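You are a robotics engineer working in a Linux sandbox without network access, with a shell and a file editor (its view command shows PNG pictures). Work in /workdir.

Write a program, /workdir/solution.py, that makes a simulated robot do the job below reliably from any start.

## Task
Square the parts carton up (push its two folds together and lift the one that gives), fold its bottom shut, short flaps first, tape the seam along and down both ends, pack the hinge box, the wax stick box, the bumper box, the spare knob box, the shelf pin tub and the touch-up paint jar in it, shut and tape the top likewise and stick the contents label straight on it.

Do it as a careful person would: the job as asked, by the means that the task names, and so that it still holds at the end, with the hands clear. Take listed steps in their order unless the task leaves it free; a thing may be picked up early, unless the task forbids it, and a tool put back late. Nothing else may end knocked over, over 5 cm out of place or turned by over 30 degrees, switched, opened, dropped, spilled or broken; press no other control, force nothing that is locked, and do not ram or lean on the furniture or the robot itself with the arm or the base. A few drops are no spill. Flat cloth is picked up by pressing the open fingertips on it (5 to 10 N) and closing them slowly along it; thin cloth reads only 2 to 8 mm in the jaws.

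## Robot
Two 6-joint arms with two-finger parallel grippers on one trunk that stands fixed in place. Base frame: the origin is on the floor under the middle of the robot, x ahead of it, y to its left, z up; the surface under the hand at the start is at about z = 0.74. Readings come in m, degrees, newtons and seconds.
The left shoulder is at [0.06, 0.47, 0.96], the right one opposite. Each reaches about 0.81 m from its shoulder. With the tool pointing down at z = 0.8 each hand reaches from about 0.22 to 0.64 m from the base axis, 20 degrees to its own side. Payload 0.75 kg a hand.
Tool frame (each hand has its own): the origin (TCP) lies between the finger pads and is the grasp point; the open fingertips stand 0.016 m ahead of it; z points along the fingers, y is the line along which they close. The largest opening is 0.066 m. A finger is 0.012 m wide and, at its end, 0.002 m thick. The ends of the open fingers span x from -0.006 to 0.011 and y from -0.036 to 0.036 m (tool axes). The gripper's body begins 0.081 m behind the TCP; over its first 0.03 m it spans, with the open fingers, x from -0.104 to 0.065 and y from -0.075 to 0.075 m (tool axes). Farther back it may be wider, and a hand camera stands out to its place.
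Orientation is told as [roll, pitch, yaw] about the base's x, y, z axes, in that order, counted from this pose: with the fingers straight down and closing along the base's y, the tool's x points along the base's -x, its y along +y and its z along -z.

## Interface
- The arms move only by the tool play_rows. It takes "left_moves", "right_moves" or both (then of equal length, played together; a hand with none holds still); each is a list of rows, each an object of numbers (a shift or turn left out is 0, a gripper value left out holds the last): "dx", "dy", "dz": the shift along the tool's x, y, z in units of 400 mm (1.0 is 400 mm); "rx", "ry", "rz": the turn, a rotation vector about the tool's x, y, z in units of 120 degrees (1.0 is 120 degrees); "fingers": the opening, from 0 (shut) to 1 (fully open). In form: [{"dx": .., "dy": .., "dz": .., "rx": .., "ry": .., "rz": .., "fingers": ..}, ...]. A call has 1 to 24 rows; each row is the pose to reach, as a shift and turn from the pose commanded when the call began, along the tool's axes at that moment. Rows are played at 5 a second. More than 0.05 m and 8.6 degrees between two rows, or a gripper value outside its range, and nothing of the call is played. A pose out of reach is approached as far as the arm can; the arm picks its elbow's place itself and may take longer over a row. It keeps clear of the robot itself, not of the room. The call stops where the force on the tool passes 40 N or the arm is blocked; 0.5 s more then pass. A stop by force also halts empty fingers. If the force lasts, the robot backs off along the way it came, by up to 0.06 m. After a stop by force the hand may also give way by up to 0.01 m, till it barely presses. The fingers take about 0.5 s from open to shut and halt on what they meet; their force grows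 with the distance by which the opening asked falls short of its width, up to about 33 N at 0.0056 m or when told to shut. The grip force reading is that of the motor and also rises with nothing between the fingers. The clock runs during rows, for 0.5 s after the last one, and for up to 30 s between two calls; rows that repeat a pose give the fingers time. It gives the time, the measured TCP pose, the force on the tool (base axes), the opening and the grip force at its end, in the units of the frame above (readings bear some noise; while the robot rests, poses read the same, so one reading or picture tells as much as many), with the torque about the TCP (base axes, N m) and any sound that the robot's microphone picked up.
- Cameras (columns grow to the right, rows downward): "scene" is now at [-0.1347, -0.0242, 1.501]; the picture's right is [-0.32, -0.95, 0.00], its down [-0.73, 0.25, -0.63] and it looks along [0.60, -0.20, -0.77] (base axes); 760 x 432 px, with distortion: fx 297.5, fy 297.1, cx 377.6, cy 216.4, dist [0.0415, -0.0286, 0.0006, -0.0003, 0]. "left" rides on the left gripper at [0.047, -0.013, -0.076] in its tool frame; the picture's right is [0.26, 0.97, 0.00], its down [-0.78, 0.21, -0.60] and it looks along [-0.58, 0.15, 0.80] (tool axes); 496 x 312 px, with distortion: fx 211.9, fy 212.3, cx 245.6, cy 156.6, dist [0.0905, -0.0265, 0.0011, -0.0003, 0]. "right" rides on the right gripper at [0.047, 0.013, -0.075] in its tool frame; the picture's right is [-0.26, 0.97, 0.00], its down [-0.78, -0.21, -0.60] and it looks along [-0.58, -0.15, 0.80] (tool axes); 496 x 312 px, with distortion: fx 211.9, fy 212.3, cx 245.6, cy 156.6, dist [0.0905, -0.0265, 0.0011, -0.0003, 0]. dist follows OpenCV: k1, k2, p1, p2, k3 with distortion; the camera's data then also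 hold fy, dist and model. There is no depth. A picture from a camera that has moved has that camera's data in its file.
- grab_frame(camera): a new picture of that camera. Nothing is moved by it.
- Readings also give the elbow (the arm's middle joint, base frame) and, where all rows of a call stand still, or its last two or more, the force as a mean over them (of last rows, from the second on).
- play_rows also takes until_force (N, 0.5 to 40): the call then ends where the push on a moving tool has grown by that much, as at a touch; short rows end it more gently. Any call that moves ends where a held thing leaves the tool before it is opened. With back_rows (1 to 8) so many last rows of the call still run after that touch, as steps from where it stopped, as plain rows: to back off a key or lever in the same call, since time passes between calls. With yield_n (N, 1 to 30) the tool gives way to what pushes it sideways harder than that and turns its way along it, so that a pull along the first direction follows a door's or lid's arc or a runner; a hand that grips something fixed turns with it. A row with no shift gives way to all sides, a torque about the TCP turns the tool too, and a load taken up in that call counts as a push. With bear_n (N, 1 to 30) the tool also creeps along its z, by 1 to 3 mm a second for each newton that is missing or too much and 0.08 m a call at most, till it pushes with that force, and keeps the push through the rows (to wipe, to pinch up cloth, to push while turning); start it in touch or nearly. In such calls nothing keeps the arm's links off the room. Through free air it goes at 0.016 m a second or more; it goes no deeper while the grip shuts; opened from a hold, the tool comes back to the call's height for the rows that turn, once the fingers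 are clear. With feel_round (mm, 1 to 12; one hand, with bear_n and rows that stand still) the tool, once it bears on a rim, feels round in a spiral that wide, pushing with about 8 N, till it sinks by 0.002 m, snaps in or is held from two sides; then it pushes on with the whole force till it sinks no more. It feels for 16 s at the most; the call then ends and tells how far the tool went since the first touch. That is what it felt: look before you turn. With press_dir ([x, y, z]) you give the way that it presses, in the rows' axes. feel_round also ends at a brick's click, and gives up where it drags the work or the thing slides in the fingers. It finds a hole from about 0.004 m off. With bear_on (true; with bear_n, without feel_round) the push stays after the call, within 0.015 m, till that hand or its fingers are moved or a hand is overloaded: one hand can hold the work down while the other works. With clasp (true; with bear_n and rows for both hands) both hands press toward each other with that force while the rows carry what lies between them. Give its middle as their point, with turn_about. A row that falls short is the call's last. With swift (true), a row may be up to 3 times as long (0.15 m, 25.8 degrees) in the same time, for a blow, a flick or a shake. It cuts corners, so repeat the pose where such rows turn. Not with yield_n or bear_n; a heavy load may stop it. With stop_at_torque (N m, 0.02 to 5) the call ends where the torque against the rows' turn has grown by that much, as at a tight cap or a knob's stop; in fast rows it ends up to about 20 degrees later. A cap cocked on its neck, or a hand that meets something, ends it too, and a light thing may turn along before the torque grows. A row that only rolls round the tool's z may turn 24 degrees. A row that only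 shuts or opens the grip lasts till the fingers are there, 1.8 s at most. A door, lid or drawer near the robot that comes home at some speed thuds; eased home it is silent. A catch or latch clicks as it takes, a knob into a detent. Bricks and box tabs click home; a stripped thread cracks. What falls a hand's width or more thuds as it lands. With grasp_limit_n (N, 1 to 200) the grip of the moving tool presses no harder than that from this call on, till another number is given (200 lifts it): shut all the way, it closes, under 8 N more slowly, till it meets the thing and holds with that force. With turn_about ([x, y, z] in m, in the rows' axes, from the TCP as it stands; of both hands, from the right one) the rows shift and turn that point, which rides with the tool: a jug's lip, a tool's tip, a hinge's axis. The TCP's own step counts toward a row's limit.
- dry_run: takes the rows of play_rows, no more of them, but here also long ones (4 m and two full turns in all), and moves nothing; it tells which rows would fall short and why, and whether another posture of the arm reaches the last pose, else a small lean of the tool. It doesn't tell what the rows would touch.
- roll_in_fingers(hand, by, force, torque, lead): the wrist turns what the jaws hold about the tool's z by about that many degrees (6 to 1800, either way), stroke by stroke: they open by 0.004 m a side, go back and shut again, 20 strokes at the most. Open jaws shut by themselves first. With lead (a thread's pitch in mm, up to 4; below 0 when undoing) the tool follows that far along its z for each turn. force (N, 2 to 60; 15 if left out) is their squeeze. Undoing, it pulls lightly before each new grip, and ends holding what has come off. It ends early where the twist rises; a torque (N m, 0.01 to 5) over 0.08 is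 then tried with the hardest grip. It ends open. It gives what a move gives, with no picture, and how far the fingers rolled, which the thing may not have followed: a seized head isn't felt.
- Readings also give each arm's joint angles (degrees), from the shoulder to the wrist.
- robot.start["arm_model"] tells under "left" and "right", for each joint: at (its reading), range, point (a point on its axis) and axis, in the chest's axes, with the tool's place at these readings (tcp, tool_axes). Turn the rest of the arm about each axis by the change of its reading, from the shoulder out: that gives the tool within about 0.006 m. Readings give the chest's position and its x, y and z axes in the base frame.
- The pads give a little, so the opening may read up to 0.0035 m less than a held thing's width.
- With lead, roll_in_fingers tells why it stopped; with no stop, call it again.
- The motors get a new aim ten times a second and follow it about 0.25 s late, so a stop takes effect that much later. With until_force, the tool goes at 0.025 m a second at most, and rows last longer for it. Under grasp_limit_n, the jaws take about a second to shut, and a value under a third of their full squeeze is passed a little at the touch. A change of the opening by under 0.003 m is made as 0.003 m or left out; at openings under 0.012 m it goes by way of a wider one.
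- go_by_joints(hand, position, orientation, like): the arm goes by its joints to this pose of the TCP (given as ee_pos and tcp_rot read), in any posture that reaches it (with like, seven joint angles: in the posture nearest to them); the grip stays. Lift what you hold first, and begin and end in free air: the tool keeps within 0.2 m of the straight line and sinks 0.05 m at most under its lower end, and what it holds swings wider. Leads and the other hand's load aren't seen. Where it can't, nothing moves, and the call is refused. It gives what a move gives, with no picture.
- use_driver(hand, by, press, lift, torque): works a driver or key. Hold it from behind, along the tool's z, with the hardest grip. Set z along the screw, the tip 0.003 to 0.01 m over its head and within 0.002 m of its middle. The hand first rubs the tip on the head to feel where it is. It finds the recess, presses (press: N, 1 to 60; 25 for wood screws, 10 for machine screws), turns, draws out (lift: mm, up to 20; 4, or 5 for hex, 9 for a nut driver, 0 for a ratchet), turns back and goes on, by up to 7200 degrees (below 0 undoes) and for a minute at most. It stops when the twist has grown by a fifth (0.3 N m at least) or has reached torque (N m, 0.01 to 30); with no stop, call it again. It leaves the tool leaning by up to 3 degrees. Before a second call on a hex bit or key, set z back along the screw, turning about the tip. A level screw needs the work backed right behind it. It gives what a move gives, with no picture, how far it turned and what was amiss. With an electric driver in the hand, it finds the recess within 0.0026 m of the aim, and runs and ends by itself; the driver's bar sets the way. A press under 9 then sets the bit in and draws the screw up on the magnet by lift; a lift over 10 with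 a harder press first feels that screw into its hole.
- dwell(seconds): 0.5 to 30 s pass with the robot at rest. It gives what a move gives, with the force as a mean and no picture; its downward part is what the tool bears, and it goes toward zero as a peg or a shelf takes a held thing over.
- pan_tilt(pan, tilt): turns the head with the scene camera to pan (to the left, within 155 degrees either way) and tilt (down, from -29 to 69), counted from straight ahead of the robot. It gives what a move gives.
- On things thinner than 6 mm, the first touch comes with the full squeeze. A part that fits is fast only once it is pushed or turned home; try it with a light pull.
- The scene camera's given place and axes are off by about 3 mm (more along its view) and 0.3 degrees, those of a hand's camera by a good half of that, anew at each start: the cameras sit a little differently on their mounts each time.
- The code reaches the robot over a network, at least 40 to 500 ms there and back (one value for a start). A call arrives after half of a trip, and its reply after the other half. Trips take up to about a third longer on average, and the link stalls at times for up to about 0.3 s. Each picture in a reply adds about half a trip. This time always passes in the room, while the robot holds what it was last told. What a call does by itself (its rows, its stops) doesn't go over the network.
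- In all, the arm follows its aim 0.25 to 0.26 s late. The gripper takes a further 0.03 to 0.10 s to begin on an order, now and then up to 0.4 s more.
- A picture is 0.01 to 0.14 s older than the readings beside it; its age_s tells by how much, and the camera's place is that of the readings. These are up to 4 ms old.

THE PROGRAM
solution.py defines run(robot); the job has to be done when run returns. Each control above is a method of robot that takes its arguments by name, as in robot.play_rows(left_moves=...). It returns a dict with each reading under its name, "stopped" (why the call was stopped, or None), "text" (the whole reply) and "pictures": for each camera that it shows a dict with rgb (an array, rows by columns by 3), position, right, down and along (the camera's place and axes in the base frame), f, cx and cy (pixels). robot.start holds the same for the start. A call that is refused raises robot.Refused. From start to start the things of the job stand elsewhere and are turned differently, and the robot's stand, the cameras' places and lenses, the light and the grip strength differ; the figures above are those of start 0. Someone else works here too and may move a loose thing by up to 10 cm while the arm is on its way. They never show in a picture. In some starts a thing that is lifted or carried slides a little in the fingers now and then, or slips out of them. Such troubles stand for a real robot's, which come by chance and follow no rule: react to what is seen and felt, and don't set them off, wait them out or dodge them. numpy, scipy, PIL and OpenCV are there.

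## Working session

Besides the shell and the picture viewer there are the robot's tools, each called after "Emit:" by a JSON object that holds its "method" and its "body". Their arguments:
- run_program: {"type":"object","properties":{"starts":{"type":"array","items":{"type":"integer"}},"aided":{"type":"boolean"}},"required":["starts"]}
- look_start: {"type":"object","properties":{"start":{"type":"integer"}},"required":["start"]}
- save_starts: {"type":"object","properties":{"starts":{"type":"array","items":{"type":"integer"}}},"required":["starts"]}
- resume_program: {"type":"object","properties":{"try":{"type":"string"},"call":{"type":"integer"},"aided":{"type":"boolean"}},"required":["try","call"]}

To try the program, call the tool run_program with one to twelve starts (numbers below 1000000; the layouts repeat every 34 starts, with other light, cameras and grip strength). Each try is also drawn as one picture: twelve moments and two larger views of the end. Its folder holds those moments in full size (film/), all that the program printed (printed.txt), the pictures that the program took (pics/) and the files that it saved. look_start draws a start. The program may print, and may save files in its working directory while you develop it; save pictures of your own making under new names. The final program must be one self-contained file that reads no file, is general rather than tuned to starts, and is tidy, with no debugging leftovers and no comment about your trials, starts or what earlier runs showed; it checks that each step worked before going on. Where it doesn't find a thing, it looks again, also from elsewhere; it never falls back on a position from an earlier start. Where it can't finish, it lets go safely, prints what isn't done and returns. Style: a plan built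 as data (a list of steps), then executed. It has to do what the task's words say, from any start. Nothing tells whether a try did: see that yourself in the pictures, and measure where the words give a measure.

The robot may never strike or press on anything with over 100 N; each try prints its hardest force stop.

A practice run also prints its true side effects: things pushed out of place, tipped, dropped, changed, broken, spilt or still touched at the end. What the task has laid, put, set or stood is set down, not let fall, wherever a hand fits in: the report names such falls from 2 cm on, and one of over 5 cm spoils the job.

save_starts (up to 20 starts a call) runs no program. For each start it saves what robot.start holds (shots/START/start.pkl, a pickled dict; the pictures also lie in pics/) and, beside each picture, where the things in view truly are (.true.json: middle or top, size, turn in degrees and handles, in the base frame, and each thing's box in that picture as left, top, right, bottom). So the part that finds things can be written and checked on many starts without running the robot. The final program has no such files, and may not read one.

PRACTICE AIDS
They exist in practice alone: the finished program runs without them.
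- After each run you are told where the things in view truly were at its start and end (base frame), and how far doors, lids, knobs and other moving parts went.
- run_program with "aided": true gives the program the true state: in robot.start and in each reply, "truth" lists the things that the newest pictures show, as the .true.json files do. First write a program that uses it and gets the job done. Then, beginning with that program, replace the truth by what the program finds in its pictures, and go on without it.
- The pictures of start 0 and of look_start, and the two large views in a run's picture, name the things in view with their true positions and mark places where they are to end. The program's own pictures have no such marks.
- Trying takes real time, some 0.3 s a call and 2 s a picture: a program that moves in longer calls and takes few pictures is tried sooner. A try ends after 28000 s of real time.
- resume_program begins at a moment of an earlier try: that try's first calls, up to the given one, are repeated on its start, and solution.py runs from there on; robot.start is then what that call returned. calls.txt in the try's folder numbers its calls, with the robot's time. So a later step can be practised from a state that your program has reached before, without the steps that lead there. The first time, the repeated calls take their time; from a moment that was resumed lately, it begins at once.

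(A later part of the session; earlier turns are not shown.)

```bash
cd /workdir; cat src/core.py
```

```text
from collections import namedtuple
from functools import lru_cache
from itertools import chain as one_by_one

import cv2
import numpy as np
from scipy import ndimage
from scipy.optimize import least_squares, minimize
from scipy.sparse.csgraph import dijkstra
from scipy.spatial.distance import cdist
from scipy.spatial.transform import Rotation

# ---------------------------------------------------------------- geometry

X, Y, Z = np.eye(3)
TABLE = 0.74
DOWN = np.diag([-1.0, 1.0, -1.0])
HANDS = ("left", "right")
OTHER = {"left": "right", "right": "left"}
FULL_OPENING = 0.066


class Trouble(Exception):
    """A step could not be done."""


class OutOfReach(Trouble):
    """The arm cannot take that pose."""


class Slipped(Trouble):
    """What the hand held has left it."""


def vec(*a):
    return np.array(a, float)


def unit(v):
    return np.asarray(v, float) / np.linalg.norm(v)


def rot(axis, degrees):
    return Rotation.from_rotvec(unit(axis) * np.radians(degrees)).as_matrix()


def turn_of(R):
    """Rotation vector of R, in degrees."""
    return Rotation.from_matrix(R).as_rotvec(degrees=True)


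def turned(vector):
    return Rotation.from_rotvec(vector, degrees=True).as_matrix()


def heading(degrees):
    return vec(np.cos(np.radians(degrees)), np.sin(np.radians(degrees)), 0)


def azimuth(v):
    return float(np.degrees(np.arctan2(v[1], v[0])))


def wrap(degrees, period=360.0):
    return (degrees + period / 2) % period - period / 2


def frame(z, y):
    """Tool axes with the fingers along z, closing along y."""
    z = unit(z)
    y = unit(y - np.dot(y, z) * z)
    return np.column_stack([np.cross(y, z), y, z])


def aim(az, down, roll=0.0):
    """Tool axes pointing toward azimuth az and down; at roll 0 the hand camera is underneath."""
    return rot(Z, az) @ rot(Y, 90 + down) @ rot(Z, roll)


def between(a, b, k):
    return a[0] + (b[0] - a[0]) * k, a[1] @ turned(turn_of(a[1].T @ b[1]) * k)


def steps_needed(a, b, step, turn):
    far = max(np.linalg.norm(b[0] - a[0]) / step, np.linalg.norm(turn_of(a[1].T @ b[1])) / turn)
    return max(1, int(np.ceil(far - 1e-6)))


# ---------------------------------------------------------------- arm kinematics

NOMINAL = {"left": (vec(0.06, 0.47, 0.96), np.eye(3)), "right": (vec(0.06, -0.47, 0.96), np.eye(3))}
MOUNT = dict(NOMINAL)  # where the shoulders truly are; set by the calibration
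ELBOW = vec(0.0595, 0.0, 0.3)
UPPER_ARM, ELBOW_LEAN = np.linalg.norm(ELBOW), np.arctan2(ELBOW[0], ELBOW[2])
FOREARM, WRIST_TO_TCP = 0.3, 0.1997
JOINT_RANGE = np.radians([[-175, 175], [-104, 70], [2, 178], [-175, 175], [-105, 126], [-175, 175]])
JOINT_SIGN = {"left": vec(-1, 1, 1, -1, 1, -1), "right": np.ones(6)}
JOINT_FRICTION = np.radians([0.17, 1.0, 0.5, 0.15, 0.23, 0.2])
JOINT_STIFFNESS = vec(170, 230, 200, 60, 110, 25)


def about_z(a):
    c, s = np.cos(a), np.sin(a)
    return np.array([[c, -s, 0], [s, c, 0], [0, 0, 1]])


def about_y(a):
    c, s = np.cos(a), np.sin(a)
    return np.array([[c, 0, s], [0, 1, 0], [-s, 0, c]])


def chain(hand, q, mounts=MOUNT):
    """Point and axis of each joint, and the tool pose."""
    shoulder, base = mounts[hand]
    R0 = base @ about_z(q[0])
    R1 = R0 @ about_y(q[1])
    R2 = R1 @ about_y(q[2])
    R3 = R2 @ about_z(q[3])
    R = R3 @ about_y(q[4]) @ about_z(q[5])
    elbow = shoulder + R1 @ ELBOW
    wrist = elbow + FOREARM * R2[:, 2]
    points = np.array([shoulder, shoulder, elbow, wrist, wrist, wrist])
    axes = np.array([base[:, 2], R0[:, 1], R0[:, 1], R2[:, 2], R3[:, 1], R[:, 2]])
    return points, axes, (wrist + WRIST_TO_TCP * R[:, 2], R)


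def fk(hand, q, mounts=MOUNT):
    return chain(hand, q, mounts)[2]


def ik(hand, p, R, near=None):
    """Joint angles for a tool pose, in the wrist posture nearest to `near`."""
    shoulder, base = MOUNT[hand]
    w = (p - WRIST_TO_TCP * R[:, 2] - shoulder) @ base
    cosine = (w @ w - UPPER_ARM ** 2 - FOREARM ** 2) / (2 * UPPER_ARM * FOREARM)
    if abs(cosine) > 1:
        raise OutOfReach(f"the {hand} arm does not reach {np.round(p, 3)}")
    bend = np.arccos(cosine)
    q0 = np.arctan2(w[1], w[0])
    q1 = (np.arctan2(np.hypot(w[0], w[1]), w[2]) - ELBOW_LEAN
          - np.arctan2(FOREARM * np.sin(bend), UPPER_ARM + FOREARM * cosine))
    q2 = bend + ELBOW_LEAN
    W = (base @ about_z(q0) @ about_y(q1 + q2)).T @ R
    q3, q4, q5 = np.arctan2(W[1, 2], W[0, 2]), np.arccos(np.clip(W[2, 2], -1, 1)), np.arctan2(W[2, 1], -W[2, 0])
    q = vec(q0, q1, q2, q3, q4, q5)
    if near is None:
        return q
    return min((q, other_wrist(q)), key=lambda s: np.abs(s - near).sum())


def other_wrist(q):
    """The second wrist posture that gives the same tool pose."""
    return vec(*q[:3], q[3] - np.copysign(np.pi, q[3]), -q[4], q[5] - np.copysign(np.pi, q[5]))


def densify(poses, step=0.03, turn=6.5):
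    out = [poses[0]]
    for a, b in zip(poses, poses[1:]):
        n = steps_needed(a, b, step, turn)
        out += [between(a, b, (i + 1) / n) for i in range(n)]
    return out


def joints_along(hand, poses, q):
    path = []
    for p, R in poses:
        before, q = q, ik(hand, p, R, near=q)
        if np.abs(q - before).max() > 0.9 or np.any(q < JOINT_RANGE[:, 0]) or np.any(q > JOINT_RANGE[:, 1]):
            raise OutOfReach(f"the {hand} arm's joints cannot follow to {np.round(p, 3)}")
        path.append(q)
    return path


def postures_for(hand, poses):
    """The joint paths that follow all the poses, as (margin, path), best first."""
    poses, found = densify([pose[:2] for pose in poses]), []
    first = ik(hand, *poses[0])
    for q in (first, other_wrist(first)):
        try:
            path = joints_along(hand, poses, q)
            found.append((min(map(joint_margin, path)), path))
        except OutOfReach:
            pass
    if not found:
        raise OutOfReach(f"the {hand} arm cannot follow the way from {np.round(poses[0][0], 3)}")
    return sorted(found, key=lambda f: -f[0])


def joint_margin(q):
    """Degrees left to the nearest joint limit, full stretch or straight wrist."""
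    left = min((q - JOINT_RANGE[:, 0]).min(), (JOINT_RANGE[:, 1] - q).min(), q[2] - ELBOW_LEAN - 0.12, abs(q[4]) - 0.1)
    return float(np.degrees(left))


def joint_torques(hand, q, force, at):
    points, axes, _ = chain(hand, q)
    return np.cross(axes, at - points) @ force


def sag(hand, q, load):
    """How far the soft joints give under the arm's own weight and a load (newtons, place in the tool frame)."""
    points, axes, (p, R) = chain(hand, q)
    own = (joint_torques(hand, q, -5.5 * Z, points[2]) * [0, 1, 0, 0, 0, 0]
           + joint_torques(hand, q, -6.9 * Z, (points[2] + points[3]) / 2) * [0, 1, 1, 0, 0, 0]
           + joint_torques(hand, q, -8.8 * Z, points[3] + 0.08 * R[:, 2]))
    give = np.radians(own * [0, 0.2, 0.17, 0, 0, 0] + [0, -0.72, -0.58, 0, 0, 0])
    return give + joint_torques(hand, q, -load[0] * Z, p + R @ load[1]) / JOINT_STIFFNESS


# ---------------------------------------------------------------- motion

NO_LOAD = (0.0, np.zeros(3))


def halted(reply):
    return bool(reply["stopped"]) or "now the measured one" in reply["text"]


class Arm:
    """One arm's state. Poses are true ones: the readings corrected by the calibrated joint offsets."""

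    def __init__(self, hand, reply):
        self.hand = hand
        self.offset = np.zeros(6)
        self.load = NO_LOAD
        self.point = np.zeros(3)
        self.read(reply)
        self.resync()

    def read(self, reply):
        hand = self.hand
        angles = np.radians(np.delete(reply[hand + "_joint angles"], 2))
        self.angles = angles * JOINT_SIGN[hand]
        self.reading = (np.array(reply[hand + "_ee_pos"], float),
                        Rotation.from_euler("xyz", reply[hand + "_tcp_rot"], degrees=True).as_matrix() @ DOWN)
        self.opening = reply[hand + "_opening"]
        self.force = np.array(reply[hand + "_contact_force"], float)

    def resync(self):
        """Take the measured pose as the commanded one, as the robot does after a stop."""
        self.sent = self.reading
        self.goal = self.q
        self.trim = np.zeros(6)
        self.push = np.zeros(3)

    @property
    def pose(self):
        (p0, R0), (p1, R1) = fk(self.hand, self.angles, NOMINAL), fk(self.hand, self.angles + self.offset)
        return self.reading[0] + p1 - p0, R1 @ R0.T @ self.reading[1]

    @property
    def q(self):
        rough = self.angles + self.offset
        try:
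            fine = ik(self.hand, *self.pose, near=rough)
        except OutOfReach:
            return rough
        return fine if np.abs(fine - rough).max() < 0.006 else rough

    @property
    def target(self):
        return fk(self.hand, self.goal)

    def command(self, q, lead, push):
        """The pose to send so that the soft joints come to q while the tool pushes; lead overcomes their friction."""
        c = q - self.offset - sag(self.hand, q, self.load) + self.trim + lead * JOINT_FRICTION
        p, R = fk(self.hand, q)
        c += joint_torques(self.hand, q, push, p + R @ self.point) / JOINT_STIFFNESS
        c[2] = max(c[2], ELBOW_LEAN + 0.08)
        return fk(self.hand, np.clip(c, JOINT_RANGE[:, 0] + 0.01, JOINT_RANGE[:, 1] - 0.01), NOMINAL)

    def commands(self, path, start, pushes):
        lead, out = np.zeros(6), []
        for before, q, push in zip([start] + path, path, pushes):
            lead = np.clip(lead + (q - before) / np.radians(0.12), -1, 1)
            out.append(self.command(q, lead, push))
        return out + [out[-1], self.command(path[-1], np.zeros(6), pushes[-1])]


class Rig:
    """Moves both arms and takes pictures."""

    def __init__(self, robot):
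        self.robot = robot
        self.arm = {hand: Arm(hand, robot.start) for hand in HANDS}
        self.reply = robot.start
        self.held = {hand: None for hand in HANDS}
        self.camera_fix = {name: np.zeros(6) for name in ("scene",) + HANDS}

    def call(self, name, **arguments):
        reply = getattr(self.robot, name)(**arguments)
        if "left_ee_pos" in reply:
            self.reply = reply
            for arm in self.arm.values():
                arm.read(reply)
        return reply

    def pose(self, hand):
        return self.arm[hand].pose

    def target(self, hand):
        return self.arm[hand].target

    def send(self, poses, fingers, **options):
        """Play commanded poses (hand: list); False if the robot stopped or fell short."""
        rows = {hand: [] for hand in poses}
        for k in range(len(next(iter(poses.values())))):
            last = {hand: rows[hand][-1] if k else self.arm[hand].sent for hand in poses}
            n = max(steps_needed(last[hand], poses[hand][k], 0.048, 8.3) for hand in poses)
            for hand in poses:
                rows[hand] += [between(last[hand], poses[hand][k], (i + 1) / n) for i in range(n)]
        for first in range(0, len(next(iter(rows.values()))), 24):
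            moves = {}
            for hand in rows:
                p0, R0 = self.arm[hand].sent
                moves[hand + "_moves"] = [
                    dict(zip(("dx", "dy", "dz", "rx", "ry", "rz"),
                             np.r_[R0.T @ (p - p0) / 0.4, turn_of(R0.T @ R) / 120].tolist()),
                         **({} if fingers.get(hand) is None else {"fingers": float(fingers[hand])}))
                    for p, R in rows[hand][first:first + 24]]
            reply = self.call("play_rows", **moves, **options)
            for hand in rows:
                if halted(reply):
                    self.arm[hand].resync()
                else:
                    self.arm[hand].sent = rows[hand][first:first + 24][-1]
            if halted(reply):
                self.check_grips()
                return False
            short = [hand for hand in rows if hand + " hand out of reach" in reply["text"]]
            for hand in short:
                self.arm[hand].resync()
                self.by_joints(hand, self.arm[hand].goal)
            if short:
                return False
        return True

    def follow(self, paths, fingers=None, start=None, pushes=None, **options):
        """Follow joint paths (hand: list of joint vectors) of equal length."""
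        poses = {}
        for hand, path in paths.items():
            arm = self.arm[hand]
            push = pushes[hand] if pushes else [np.zeros(3)] * len(path)
            poses[hand] = arm.commands(path, (start or {}).get(hand, arm.goal), push)
            arm.goal, arm.push = path[-1], push[-1]
        return self.send(poses, fingers or {}, **options)

    def trace(self, ways, step=0.03, turn=6.5, fingers=None, **options):
        """Move straight through waypoints, both hands in step. A waypoint is a pose, with or without a force to exert."""
        dense, pushes = {hand: [] for hand in ways}, {hand: [] for hand in ways}
        last = {hand: (*self.target(hand), self.arm[hand].push) for hand in ways}
        for k in range(len(next(iter(ways.values())))):
            new = {hand: (*ways[hand][k], np.zeros(3))[:3] for hand in ways}
            n = max(max(steps_needed(last[hand], new[hand], step, turn), int(np.linalg.norm(new[hand][2] - last[hand][2]) / 5))
                    for hand in ways)
            for hand in ways:
                dense[hand] += [between(last[hand], new[hand], (i + 1) / n) for i in range(n)]
                pushes[hand] += list(np.linspace(last[hand][2], new[hand][2], n + 1)[1:])
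            last = new
        paths = {hand: joints_along(hand, dense[hand], self.arm[hand].goal) for hand in ways}
        return self.follow(paths, fingers, pushes=pushes, **options)

    def go(self, hand, p=None, R=None, fingers=None, **options):
        now = self.target(hand)
        pose = (now[0] if p is None else np.asarray(p, float), now[1] if R is None else R)
        return self.trace({hand: [pose]}, fingers={hand: fingers}, **options)

    def shift(self, hand, by, **options):
        return self.go(hand, self.target(hand)[0] + by, **options)

    def swing_path(self, hand, q, least=1):
        q0 = self.arm[hand].goal
        n = max(least, int(np.degrees(np.abs(q - q0).max()) / 9) + 1)
        while True:
            path = [q0 + (q - q0) * k / n for k in range(n + 1)]
            poses = [fk(hand, s) for s in path]
            if all(steps_needed(a, b, 0.036, 7.0) == 1 for a, b in zip(poses, poses[1:])):
                return path[1:]
            n += 1 + n // 8

    def swing(self, poses, fingers=None, **options):
        """Move by the joints to poses (hand: pose)."""
        goals = {hand: ik(hand, *pose) for hand, pose in poses.items()}
        n = max(len(self.swing_path(hand, q)) for hand, q in goals.items())
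        paths = {hand: self.swing_path(hand, q, n) for hand, q in goals.items()}
        n = max(map(len, paths.values()))
        return self.follow({hand: path + path[-1:] * (n - len(path)) for hand, path in paths.items()}, fingers, **options)

    def by_joints(self, hand, q):
        """Go straight by the joints, also through a straight wrist; None if the robot refuses."""
        arm = self.arm[hand]
        p, R = arm.command(q, np.zeros(6), np.zeros(3))
        like = np.insert(np.degrees(q - arm.offset) * JOINT_SIGN[hand], 2, 0.0)
        try:
            reply = self.call("go_by_joints", hand=hand, position=p.tolist(), like=like.tolist(),
                              orientation=Rotation.from_matrix(R @ DOWN.T).as_euler("xyz", degrees=True).tolist())
        except self.robot.Refused:
            return None
        arm.sent, arm.goal = (p, R), q
        if halted(reply):
            arm.resync()
            self.check_grips()
        return not halted(reply)

    def check_grips(self):
        for hand in HANDS:
            if self.held[hand] is not None and f"({hand} hand): the held thing left" in self.reply["text"]:
                self.let_go(hand)
                raise Slipped(f"something slipped out of the {hand} hand")

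    def let_go(self, hand):
        self.held[hand], self.arm[hand].load, self.arm[hand].point = None, NO_LOAD, np.zeros(3)

    def settle(self, hand, within=0.002, tries=3):
        """In free air: work off what is left between the target and the measured pose."""
        arm = self.arm[hand]
        for attempt in range(tries):
            (p, R), (p1, R1) = arm.pose, arm.target
            if np.linalg.norm(p1 - p) < within and np.linalg.norm(turn_of(R1 @ R.T)) < 0.7:
                break
            q = arm.q
            arm.trim = np.clip(arm.trim + (0.8 if attempt else 0.6) * (arm.goal - q), -0.05, 0.05)
            if not self.follow({hand: [arm.goal]}, start={hand: q}):
                break

    def grip(self, hand, opening, rows=4, **options):
        """Set the fingers (0 shut, 1 open) and return their opening in metres."""
        self.send({hand: [self.arm[hand].sent] * rows}, {hand: min(opening, 1.0)}, **options)
        return self.arm[hand].opening

    def picture(self, camera):
        view = View(self.call("grab_frame", camera=camera)["pictures"][camera])
        if camera in HANDS:
            view.carry(self.arm[camera].reading, self.pose(camera))
        view.p, view.R = view.adjusted(self.camera_fix[camera])
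        return view
```

```bash
cd /workdir; cat src/skills.py
```

```text
# ---------------------------------------------------------------- getting one's bearings

class Surveyor(Planner):
    def __init__(self, robot):
        super().__init__(robot)
        self.head, self.items, self.packed = None, {}, []

    def scene(self, pan=-10, tilt=52):
        if self.head != (pan, tilt):
            self.call("pan_tilt", pan=pan, tilt=tilt)
            self.call("dwell", seconds=0.5)
            self.head = pan, tilt
        return self.look("scene")

    def rest(self, *hands):
        """Take the arms out of the head camera's view."""
        for hand in hands or HANDS:
            if np.linalg.norm(self.target(hand)[0] - REST[hand][0]) > 0.03:
                self.transfer(hand, ik(hand, *REST[hand]))

    def calibrate(self):
        """Find the errors of the joints, mounts and cameras from views of the taped rectangle."""
        self.swing(REST, {L: 1, R: 1})
        shots = [("scene", self.scene(*head), None) for head in ((-50, 58), (15, 50), (-20, 52))]
        mark = find_mark(shots[-1][1])
        for hand in HANDS:
            for p, angles in CALIBRATION_POSES[hand]:
                self.swing({hand: (vec(*p), aim(*angles))})
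                self.call("dwell", seconds=0.5)
                shots.append((hand, self.picture(hand), self.arm[hand].q))
            self.swing({hand: REST[hand]})
        fit, support = fit_calibration(shots, mark)
        print(support, fit["mark"])  # DEV
        if min(support[L], support[R]) < 3:
            raise Trouble("the hand cameras see too little of the marked work place")
        self.use_calibration(fit)

    def use_calibration(self, fit):
        self.fit = fit  # DEV
        MOUNT.update(fit["mount"])
        self.camera_fix, self.mark = fit["camera"], vec(*fit["mark"], TABLE)
        for hand, arm in self.arm.items():
            arm.goal, arm.offset = arm.goal + fit["offset"][hand], fit["offset"][hand]
        self.things["back of the bench"] = [block(self.mark + vec(0.28, 0, 0.13), (0.2, 0.46, 0.26)),
                                            block(self.mark + vec(0.32, 1.0, 0.14), (0.2, 0.7, 0.28))]

    def survey(self):
        """Find all the things of the job, and the bare places on the bench."""
        self.rest()
        views = [self.scene(35), self.scene(10)]
        self.clutter = Clutter(views, self.mark[0] - 0.19)
        self.note_items(views[1], ITEMS)
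        self.see_feeder()
        self.see_gun()
        self.see_flat()
        missing = [name for name in ITEMS if name not in self.items]
        if missing:
            raise Trouble(f"cannot find the {missing[0]}")

    def search(self, what, find, fit, pans):
        """Find a thing with the head camera, if need be from other directions and with the arms out of the way."""
        for pan in pans:
            view = self.scene(pan)
            thing, score = find(view)
            thing, share = fit(thing, [view])
            check(self, what, thing, score, share)  # DEV
            if score > 0.3 and share > 0.6:
                return thing
            self.rest()
        raise Trouble(f"cannot find the {what}")

    def see_feeder(self):
        self.feeder = self.search("label", lambda view: find_label(view, (0.35, self.mark[1] + 0.17), (0.8, self.mark[1] + 0.65)),
                                  fit_label, (0, 10, -10))
        self.things.update(feeder=self.feeder.blocks(), label=self.feeder.label_blocks())

    def see_gun(self):
        self.gun = self.search("tape gun", lambda view: find_gun(view, (0.18, -1.05), (0.85, self.mark[1] - 0.1)), fit_gun, (-35, -45, -25))
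        self.things["gun"] = self.gun.blocks()
        return self.gun

    def see_flat(self):
        self.flat = self.search("flat carton", lambda view: find_flat(view, (0.12, -0.85), (0.8, 0.2)), fit_flat, (-20, -30, -10))
        self.things["carton"] = self.flat.blocks()
        return self.flat

    def note_item(self, item):
        self.items[item.name], self.things[item.name] = item, item.blocks()

    def note_items(self, view, names):
        """Note where the picture shows the items, unless that is where they are known to be."""
        for name in names:
            item, sure = find_item(name, view, (0.2, -0.4), (0.72, 0.8))
            check(self, name, item, sure)  # DEV
            if sure > 0.25 and (name not in self.items or np.linalg.norm(item.foot - self.items[name].foot) > 0.012):
                self.note_item(item)


# ---------------------------------------------------------------- moving the items

class Handler(Surveyor):
    @staticmethod
    def pick_way(item, grip):
        p, axes = placed(grip, item.foot, rot(Z, item.yaw))
        return [(p - back * axes[:, 2], axes) for back in (0.08, 0.035, 0)] + [(p + 0.06 * Z, axes)]

    def rate_grip(self, hand, item, grip):
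        return self.rate(hand, self.pick_way(item, grip), item.fingers(0.02), (item.name, "bench"))

    def ranked_grips(self, hand, item, grips):
        """(rating, the item as seen from the end that is gripped, grip), best first."""
        options = [(min(self.rate_grip(hand, held, grip), 0.014) - 0.004 * (1 + grip[1][2, 2]) - 0.02 * (1 - grip[1][1, 1])
                    - 0.00001 * abs(wrap(held.yaw)), held, grip) for held in item.symmetries() for grip in grips]
        return sorted(options, key=lambda option: -option[0])

    def pick(self, hand, name, choose):
        """Pick an item up; choose(item) gives the item as it is to be gripped, and the grip."""
        for _ in range(4):
            item, grip = choose(self.items[name])
            self.make_ready(hand, self.pick_way(item, grip), 1)
            self.settle(hand)
            seen, sure = find_item(name, self.look(hand), item.foot - 0.13, item.foot + 0.13)
            check(self, name, seen, sure)  # DEV
            if sure < 0.25:
                raise Trouble(f"the {name} is not where it was")
            self.note_item(seen)
            seen.yaw = item.yaw + (0 if item.round else wrap(seen.yaw - item.yaw, 90 if name == KNOB else 180))
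            if np.linalg.norm(seen.foot - item.foot) < 0.012 and abs(seen.yaw - item.yaw) < 12:
                break
        else:
            raise Trouble(f"the {name} does not keep its place")
        _, near, at, up = self.pick_way(seen, grip)
        slant = seen.size[1] * (1 / grip[1][1, 1] - 1) * 1.6
        self.go(hand, *near, fingers=seen.fingers(0.02 + slant))
        self.settle(hand)
        self.go(hand, *at, step=0.012)
        self.settle(hand, 0.003, 1)
        show(self, hand, 'pick')  # DEV
        width = self.grip(hand, 0)
        print('  width', width)  # DEV
        if not -0.006 < width - seen.size[1] < 0.006 + slant:
            self.grip(hand, 1)
            self.go(hand, *up)
            raise Trouble(f"the fingers missed the {name}")
        del self.things[name]
        self.held[hand], self.arm[hand].load = seen.balls(grip), (0.6, np.zeros(3))
        self.go(hand, *up, step=0.02)
        self.check_holding(hand, seen.size[1])
        return grip

    def check_holding(self, hand, width):
        if self.arm[hand].opening < width - 0.01:
            self.let_go(hand)
            raise Slipped(f"something slipped out of the {hand} hand")

    def set_down(self, hand, item, grip):
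        hover, near, at, up = self.pick_way(item, grip)
        self.make_ready(hand, [up, at, hover])
        self.go(hand, *raised(at, 0.015))
        self.settle(hand)
        self.check_holding(hand, item.size[1])
        self.go(hand, *raised(at, -0.002), step=0.008)
        self.let_go(hand)
        self.grip(hand, (self.arm[hand].opening + 0.014) / FULL_OPENING)
        self.trace({hand: [near, hover]})
        self.note_item(item)

    def can_be_packed(self, item):
        return self.ranked_grips(L, item, [packing_grip(item)])[0][0] > 0.006

    def free_spot(self, hand, item, grip, places, yaws, margin, suits):
        """The item at the first of the places where it can be set down, and which suits it."""
        stack = stacked(self.blocks((item.name, "bench")))
        for place in places:
            for yaw in yaws:
                spot = Item(item.name, place, yaw, item.size)
                outline = np.vstack([spot.points(), place + np.outer((1, -1), heading(yaw + 90)) * (item.size[1] / 2 + 0.009)])
                if (self.clutter.room(outline) > margin and distances(outline, stack).min() > 0.025
                        and self.rate_grip(hand, spot, grip) > 0.008 and suits(spot)):
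                    return spot
        return None

    def move_item(self, hand, name, grips, *where):
        """Bring an item to a free spot; the arguments after its grips are those of free_spot."""
        spots = []

        def choose(item):
            for rating, held, grip in self.ranked_grips(hand, item, grips(item))[:8]:
                spots.append(rating > 0.002 and self.free_spot(hand, held, grip, *where))
                if spots[-1]:
                    print('  grip', hand, round(rating, 4), round(held.yaw), turn_of(grip[1] @ DOWN).round(), spots[-1].foot, spots[-1].yaw)  # DEV
                    return held, grip
            raise OutOfReach(f"the {hand} hand finds no grip on the {name}")

        grip = self.pick(hand, name, choose)
        self.set_down(hand, spots[-1], grip)

    def aside(self):
        """The items that stand out of the way of the work on the carton."""
        return [item for item in self.items.values() if item.foot[1] > 0.30]

    def leaves_all_in_reach(self, spot):
        known, self.things[spot.name] = self.things[spot.name], spot.blocks()
        near = [item for item in self.aside() if item.name != spot.name and np.linalg.norm(item.foot - spot.foot) < 0.17]
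        good = all(map(self.can_be_packed, [spot] + near))
        self.things[spot.name] = known
        return good

    def bring_nearer(self, name):
        """Bring an item that the left hand cannot take well to the middle of the bench."""
        self.rest()
        self.clutter = Clutter([self.scene(35), self.scene(10)], self.mark[0] - 0.19)
        item = self.items[name]
        ways = [(R, square_grips, 0.004), (L, slanting_grips, 0), (R, slanting_grips, 0)]
        hand, grips, _ = max(ways, key=lambda way: self.ranked_grips(way[0], item, way[1](item))[0][0] + way[2])
        middle = vec(0.36, 0.02, TABLE) if hand == R else vec(0.42, 0.1, TABLE)
        places = sorted((middle + vec(x, y, 0) for x in np.arange(-0.08, 0.14, 0.02) for y in np.arange(-0.1, 0.16, 0.02)),
                        key=lambda p: np.linalg.norm(p - middle))
        self.move_item(hand, name, grips, places, (0, 180, 40, -140, -45, 135, 90, -90), 0.012,
                       lambda spot: self.ranked_grips(L, spot, square_grips(spot))[0][0] > 0.01)
        if hand == R:
            self.rest(R)

    def set_aside(self, name):
        item = self.items[name]
        if self.ranked_grips(L, item, square_grips(item))[0][0] < 0.007:
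            self.bring_nearer(name)
        places = [vec(x, y, TABLE) for x in np.arange(0.28, 0.54, 0.015) for y in np.arange(0.315, 0.72, 0.005)]
        places = sorted((p for p in places if self.clutter.room([p]) > 0.03), key=lambda p: 0.03 * p[1] + 0.01 * p[0] - self.clutter.room([p]))
        self.move_item(L, name, square_grips, places, (0, 180), 0.003, self.leaves_all_in_reach)

    def clear_one(self):
        """Set aside the nearest item that is in the way of the work on the carton."""
        waiting = [item for item in self.items.values() if item not in self.aside()]
        if waiting:
            self.set_aside(min(waiting, key=lambda item: np.linalg.norm(item.foot - MOUNT[L][0])).name)
            self.note_items(self.scene(10), [item.name for item in self.items.values() if item not in self.aside()])


# ---------------------------------------------------------------- squaring and carrying the carton

NOT_CARTON = ("carton", "bench")
CLASP_FINGERS, SHUT = {L: 0, R: 0.85}, {L: 0, R: 0}


class Erector(Handler):
    def note_carton(self, carton):
        self.carton, self.things["carton"] = carton, carton.blocks()
        return carton

    def see_carton(self):
        for pan in (-10, -10, 5, -25):
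            view = self.scene(pan)
            carton, share = fit_carton(self.carton, [view])
            if share < 0.85:
                carton, share = max((carton, share), find_carton(self.carton, view), key=lambda fit: fit[1])
            check(self, "carton", carton, share)  # DEV
            if share > 0.8:
                return self.note_carton(carton)
            self.rest(*(hand for hand in HANDS if self.held[hand] is None))
        raise Trouble(f"cannot find the carton {self.carton.stance}")

    def get_ready(self, see, ways, fingers):
        """Bring the hands to the first poses of ways(thing), and again if the thing has been moved meanwhile."""
        thing = see()
        for _ in range(4):
            planned = ways(thing)
            for hand in planned:
                self.make_ready(hand, planned[hand], fingers[hand])
            thing = see()
            if all(np.linalg.norm(ways(thing)[hand][0][0] - planned[hand][0][0]) < 0.012 for hand in planned):
                return thing
        raise Trouble("the carton does not keep its place")

    def squaring_ratings(self, flat):
        tube = lying_tube(flat)
        yield self.clearance(flat.surface()) - 0.005
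        yield self.clearance(Carton(flat.at(-0.145), flat.yaw, LYING, shear=-45).surface()) - 0.005
        left, right = squaring_ways(flat)
        yield self.rate(L, left, 0, NOT_CARTON)
        yield self.rate(R, sum(right, []), 1, NOT_CARTON)
        yield self.rate_both(joined(beside((tube.centre, tube.yaw, STAND_UP.roll)), clasp(tube.centre, tube.yaw, STAND_UP.roll)),
                             CLASP_FINGERS, NOT_CARTON)

    def slide_flat(self):
        """Drag the flat carton to where both hands can work on it."""
        _, goal = best_of((Flat(*at) for at in places_round(0.39, -0.305, -90, (-0.048, 0.04, -0.06, 0.04), (0, 6, -6, 12, 18))),
                          self.squaring_ratings, 0.012)
        print('  goal', goal.middle, goal.yaw)  # DEV
        for _ in range(5):
            flat = self.see_flat()
            if np.linalg.norm(flat.middle - goal.middle) < 0.008 and abs(flat.yaw - goal.yaw) < 3:
                return
            way = press_way(self.get_ready(self.see_flat, lambda flat: {R: press_way(flat, goal)}, {R: 1}), goal)
            self.trace({R: way[:3]}, step=0.015)
            self.trace({R: way[3:]}, step=0.015, turn=3)
        if min(self.squaring_ratings(self.see_flat())) < 0.003:
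            raise Trouble("the flat carton does not slide to its place")

    def square(self):
        """Push the folds together, lift the right one and bend the carton past the square, so that it stays open."""
        def ways(flat):
            left, right = squaring_ways(flat)
            return {L: left, R: sum(right, [])}

        flat = self.get_ready(self.see_flat, ways, {L: 0, R: 1})
        left, (push, lift, over, back) = squaring_ways(flat)
        self.trace({L: left[:1], R: push[:1]})
        for hand in HANDS:
            self.settle(hand)
        self.trace({L: left[1:2], R: push[1:2]}, step=0.015)
        self.trace({L: left[2:3], R: push[2:]}, step=0.006); show(self, L); show(self, R); carton(self)
        self.trace({R: lift}, step=0.01); show(self, R); carton(self)
        self.trace({L: left[3:]}); carton(self)
        self.trace({R: over}, step=0.015); show(self, R); carton(self)
        self.call("dwell", seconds=2)
        self.trace({R: back}, step=0.015); carton(self)
        self.note_carton(lying_tube(flat))
        if abs(self.see_carton().shear) > 20:
            raise Trouble("the carton does not stay open")

    def carry_ratings(self, K, goal, carry):
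        stages = carry_stages(K, goal, carry)
        yield self.clearance(carried_surface(K, stages)) - 0.005
        yield self.rate_both(carry_ways(stages), CLASP_FINGERS, NOT_CARTON)

    def carry(self, goal, carry):
        """Clasp the carton between both hands, lift it, turn it about its length and set it down at the goal."""
        K = self.get_ready(self.see_carton, lambda K: carry_ways(carry_stages(K, goal, carry)), CLASP_FINGERS)
        first, *over, last = carry_stages(K, goal, carry)
        self.trace(clasp(*first, gap=0.014))
        for hand in HANDS:
            self.settle(hand)
        self.trace(joined(clasp(*first, gap=0.001), clasp(*first, force=carry.force)), step=0.007); show(self, L); show(self, R); carton(self)
        self.trace(clasp(*over[0], force=carry.force), step=0.015); box_truth(self)
        self.trace(joined(*(clasp(*stage, force=carry.force) for stage in over[1:])), step=0.015, turn=5); show(self, L); show(self, R); box_truth(self)
        self.trace(clasp(last[0] + 0.012 * Z, *last[1:], force=carry.force), step=0.015)
        self.trace(clasp(last[0] - 0.004 * Z, *last[1:], force=carry.force), step=0.006)
        self.note_carton(goal)
        skew = 0.0
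        for _ in range(3 if goal.stance == ON_FLAPS else 0):
            if abs(self.see_carton().shear) < 1.2:
                break
            skew = np.clip(skew + self.carton.shear, -8, 8)
            self.trace(clasp(*last, force=carry.force, skew=skew))
        self.trace(joined(clasp(*last, skew=skew), clasp(*last, gap=0.012, skew=skew), beside(last)), step=0.008)
        self.see_carton()


# ---------------------------------------------------------------- shutting and taping

FOLD_TO = {"short": 140, "long": 86}


class Sealer(Erector):
    def closing_ratings(self, K):
        yield self.clearance(K.surface()) - 0.005
        way, self.held[R] = sum(tape_ways(K, GUN_GRIP), []), GUN_HELD
        rating = min(self.rate(R, part, 0.33, NOT_CARTON + ("gun",)) + spare for part, spare in ((way[:4], 0.016), (way[3:], 0)))
        self.held[R] = None
        yield rating
        yield self.rate(L, hold_way(K), 1, NOT_CARTON)
        yield self.rate(L, side_hold_way(K), 0, NOT_CARTON)
        for kind, angle in FOLD_TO.items():
            yield self.rate_both(flap_ways(K, kind, -20, angle), SHUT, NOT_CARTON)

    def bring_to_closing_place(self, stance, carry):
        K = self.see_carton()
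        places = places_round(0.378, -0.125, -66, (-0.048, 0.03, -0.06, 0.035), (0, -4, 4, -8, 8, -12))
        _, goal = best_of((Carton(*at, stance) for at in places),
                          lambda goal: one_by_one(self.closing_ratings(goal), self.carry_ratings(K, goal, carry)), 0.014)
        print('  goal', goal.centre, goal.yaw)  # DEV
        self.carry(goal, carry)

    def lag(self, hand):
        """How far the hand is from where it should be."""
        return float(np.linalg.norm(self.pose(hand)[0] - self.target(hand)[0]))

    def fold(self, kind):
        """Fold a pair of flaps far enough for their creases to set, and let them spring back."""
        top = FOLD_TO[kind]
        K = self.get_ready(self.see_carton, lambda K: dict(reversed(flap_ways(K, kind, -20, top).items())), SHUT)
        self.trace({hand: way[:1] for hand, way in flap_ways(K, kind, -20, top).items()})
        for hand in HANDS:
            self.settle(hand)
        for first, last in ((-20, 30), (30, 80), (80, top)):
            self.trace(flap_ways(K, kind, first, last), step=0.015); show(self, L); show(self, R); carton(self)
        self.call("dwell", seconds=12 if kind == "short" else 3); carton(self)
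        self.trace(flap_ways(K, kind, top, 55 if kind == "short" else 30, 0), step=0.015)
        self.trace({hand: [raised(self.target(hand), 0.05)] for hand in HANDS})
        self.note_carton(K.with_flaps(84, 0 if kind == "short" else 50))
        self.see_carton()

    def press(self, way, fingers):
        self.make_ready(L, way, fingers)
        self.settle(L)
        self.trace({L: way[1:]}, step=0.012); show(self, L, 'press'); carton(self)

    def lift_off(self, hand):
        p, axes = self.target(hand)
        self.trace({hand: [(p + 0.01 * Z, axes), (p + 0.035 * Z - 0.025 * axes[:, 2], axes)]}, step=0.008)

    @staticmethod
    def gun_way(gun, grip=GUN_GRIP):
        at = placed(grip, gun.handle, gun.axes)
        return [raised(at, 0.1), raised(at, 0.04), at]

    def take_gun(self):
        gun = self.get_ready(self.see_gun, lambda gun: {R: self.gun_way(gun)}, {R: 0.62})
        above, near, at = self.gun_way(gun)
        self.go(R, *near)
        self.settle(R)
        self.look(R)  # DEV
        self.go(R, *at, step=0.015)
        self.settle(R, 0.003, 1)
        width = self.grip(R, 0); print('  gun', width)
        if not 0.014 < width < 0.027:
            self.grip(R, 0.62)
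            self.go(R, *above)
            raise Trouble("the fingers missed the tape gun's handle")
        del self.things["gun"]
        self.hold_gun(GUN_GRIP)
        self.go(R, *above, step=0.02)

    def hold_gun(self, grip):
        self.gun_grip, self.held[R] = grip, in_tool(GUN_BALLS, grip)
        self.arm[R].load = 4.3, (vec(0.11, 0.01, 0) - grip[0]) @ grip[1]
        self.arm[R].point = (ROLLER - grip[0]) @ grip[1]

    def see_gun_in_hand(self):
        self.check_holding(R, 0.022)
        views = [self.look(R), self.scene(-25)]
        grip, share = fit_grip(GUN_RED, gun_edges, self.gun_grip, self.pose(R), views, (0.012, 0.006, 0.003))
        print('  gun grip', grip[0], turn_of(grip[1] @ GUN_GRIP[1].T).round(1), round(share, 2)); true_grip(self, self.gun_grip)  # DEV
        self.hold_gun(grip)
        return grip

    def return_gun(self):
        self.make_ready(R, self.gun_way(self.gun, self.gun_grip))
        above, _, at = self.gun_way(self.gun, self.see_gun_in_hand())
        self.go(R, *raised(at, 0.02))
        self.settle(R)
        self.go(R, *at, step=0.01)
        self.let_go(R)
        self.go(R, *at)
        self.grip(R, 0.62)
        self.go(R, *above)
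        self.things["gun"] = self.gun.blocks()

    def tape(self):
        K = self.get_ready(self.see_carton, lambda K: {L: hold_way(K)}, {L: 1})
        self.press(hold_way(K), 1)
        self.note_carton(K.with_flaps(90, 90))
        self.take_gun()
        self.make_ready(R, sum(tape_ways(K, self.gun_grip), []))
        grip = self.see_gun_in_hand()
        K = self.see_carton()
        come, climb, first, rest, descend, leave = tape_ways(K, grip)

        def roll(way, settle=False, step=0.01):
            for point in way:
                self.trace({R: [point]}, step=step); print(self.n, gun_true(self, K, grip))
            if settle:
                self.settle(R)

        roll(come, True)
        roll(climb, True)
        roll(first)
        self.lift_off(L)
        self.press(side_hold_way(K), 0)
        roll(rest, True)
        roll(descend); keep(self, 'wall')
        roll(leave, step=0.02)
        self.lift_off(L)
        self.return_gun()
        self.rest(L)
        self.see_carton()


class Job(Sealer):
    pass
```

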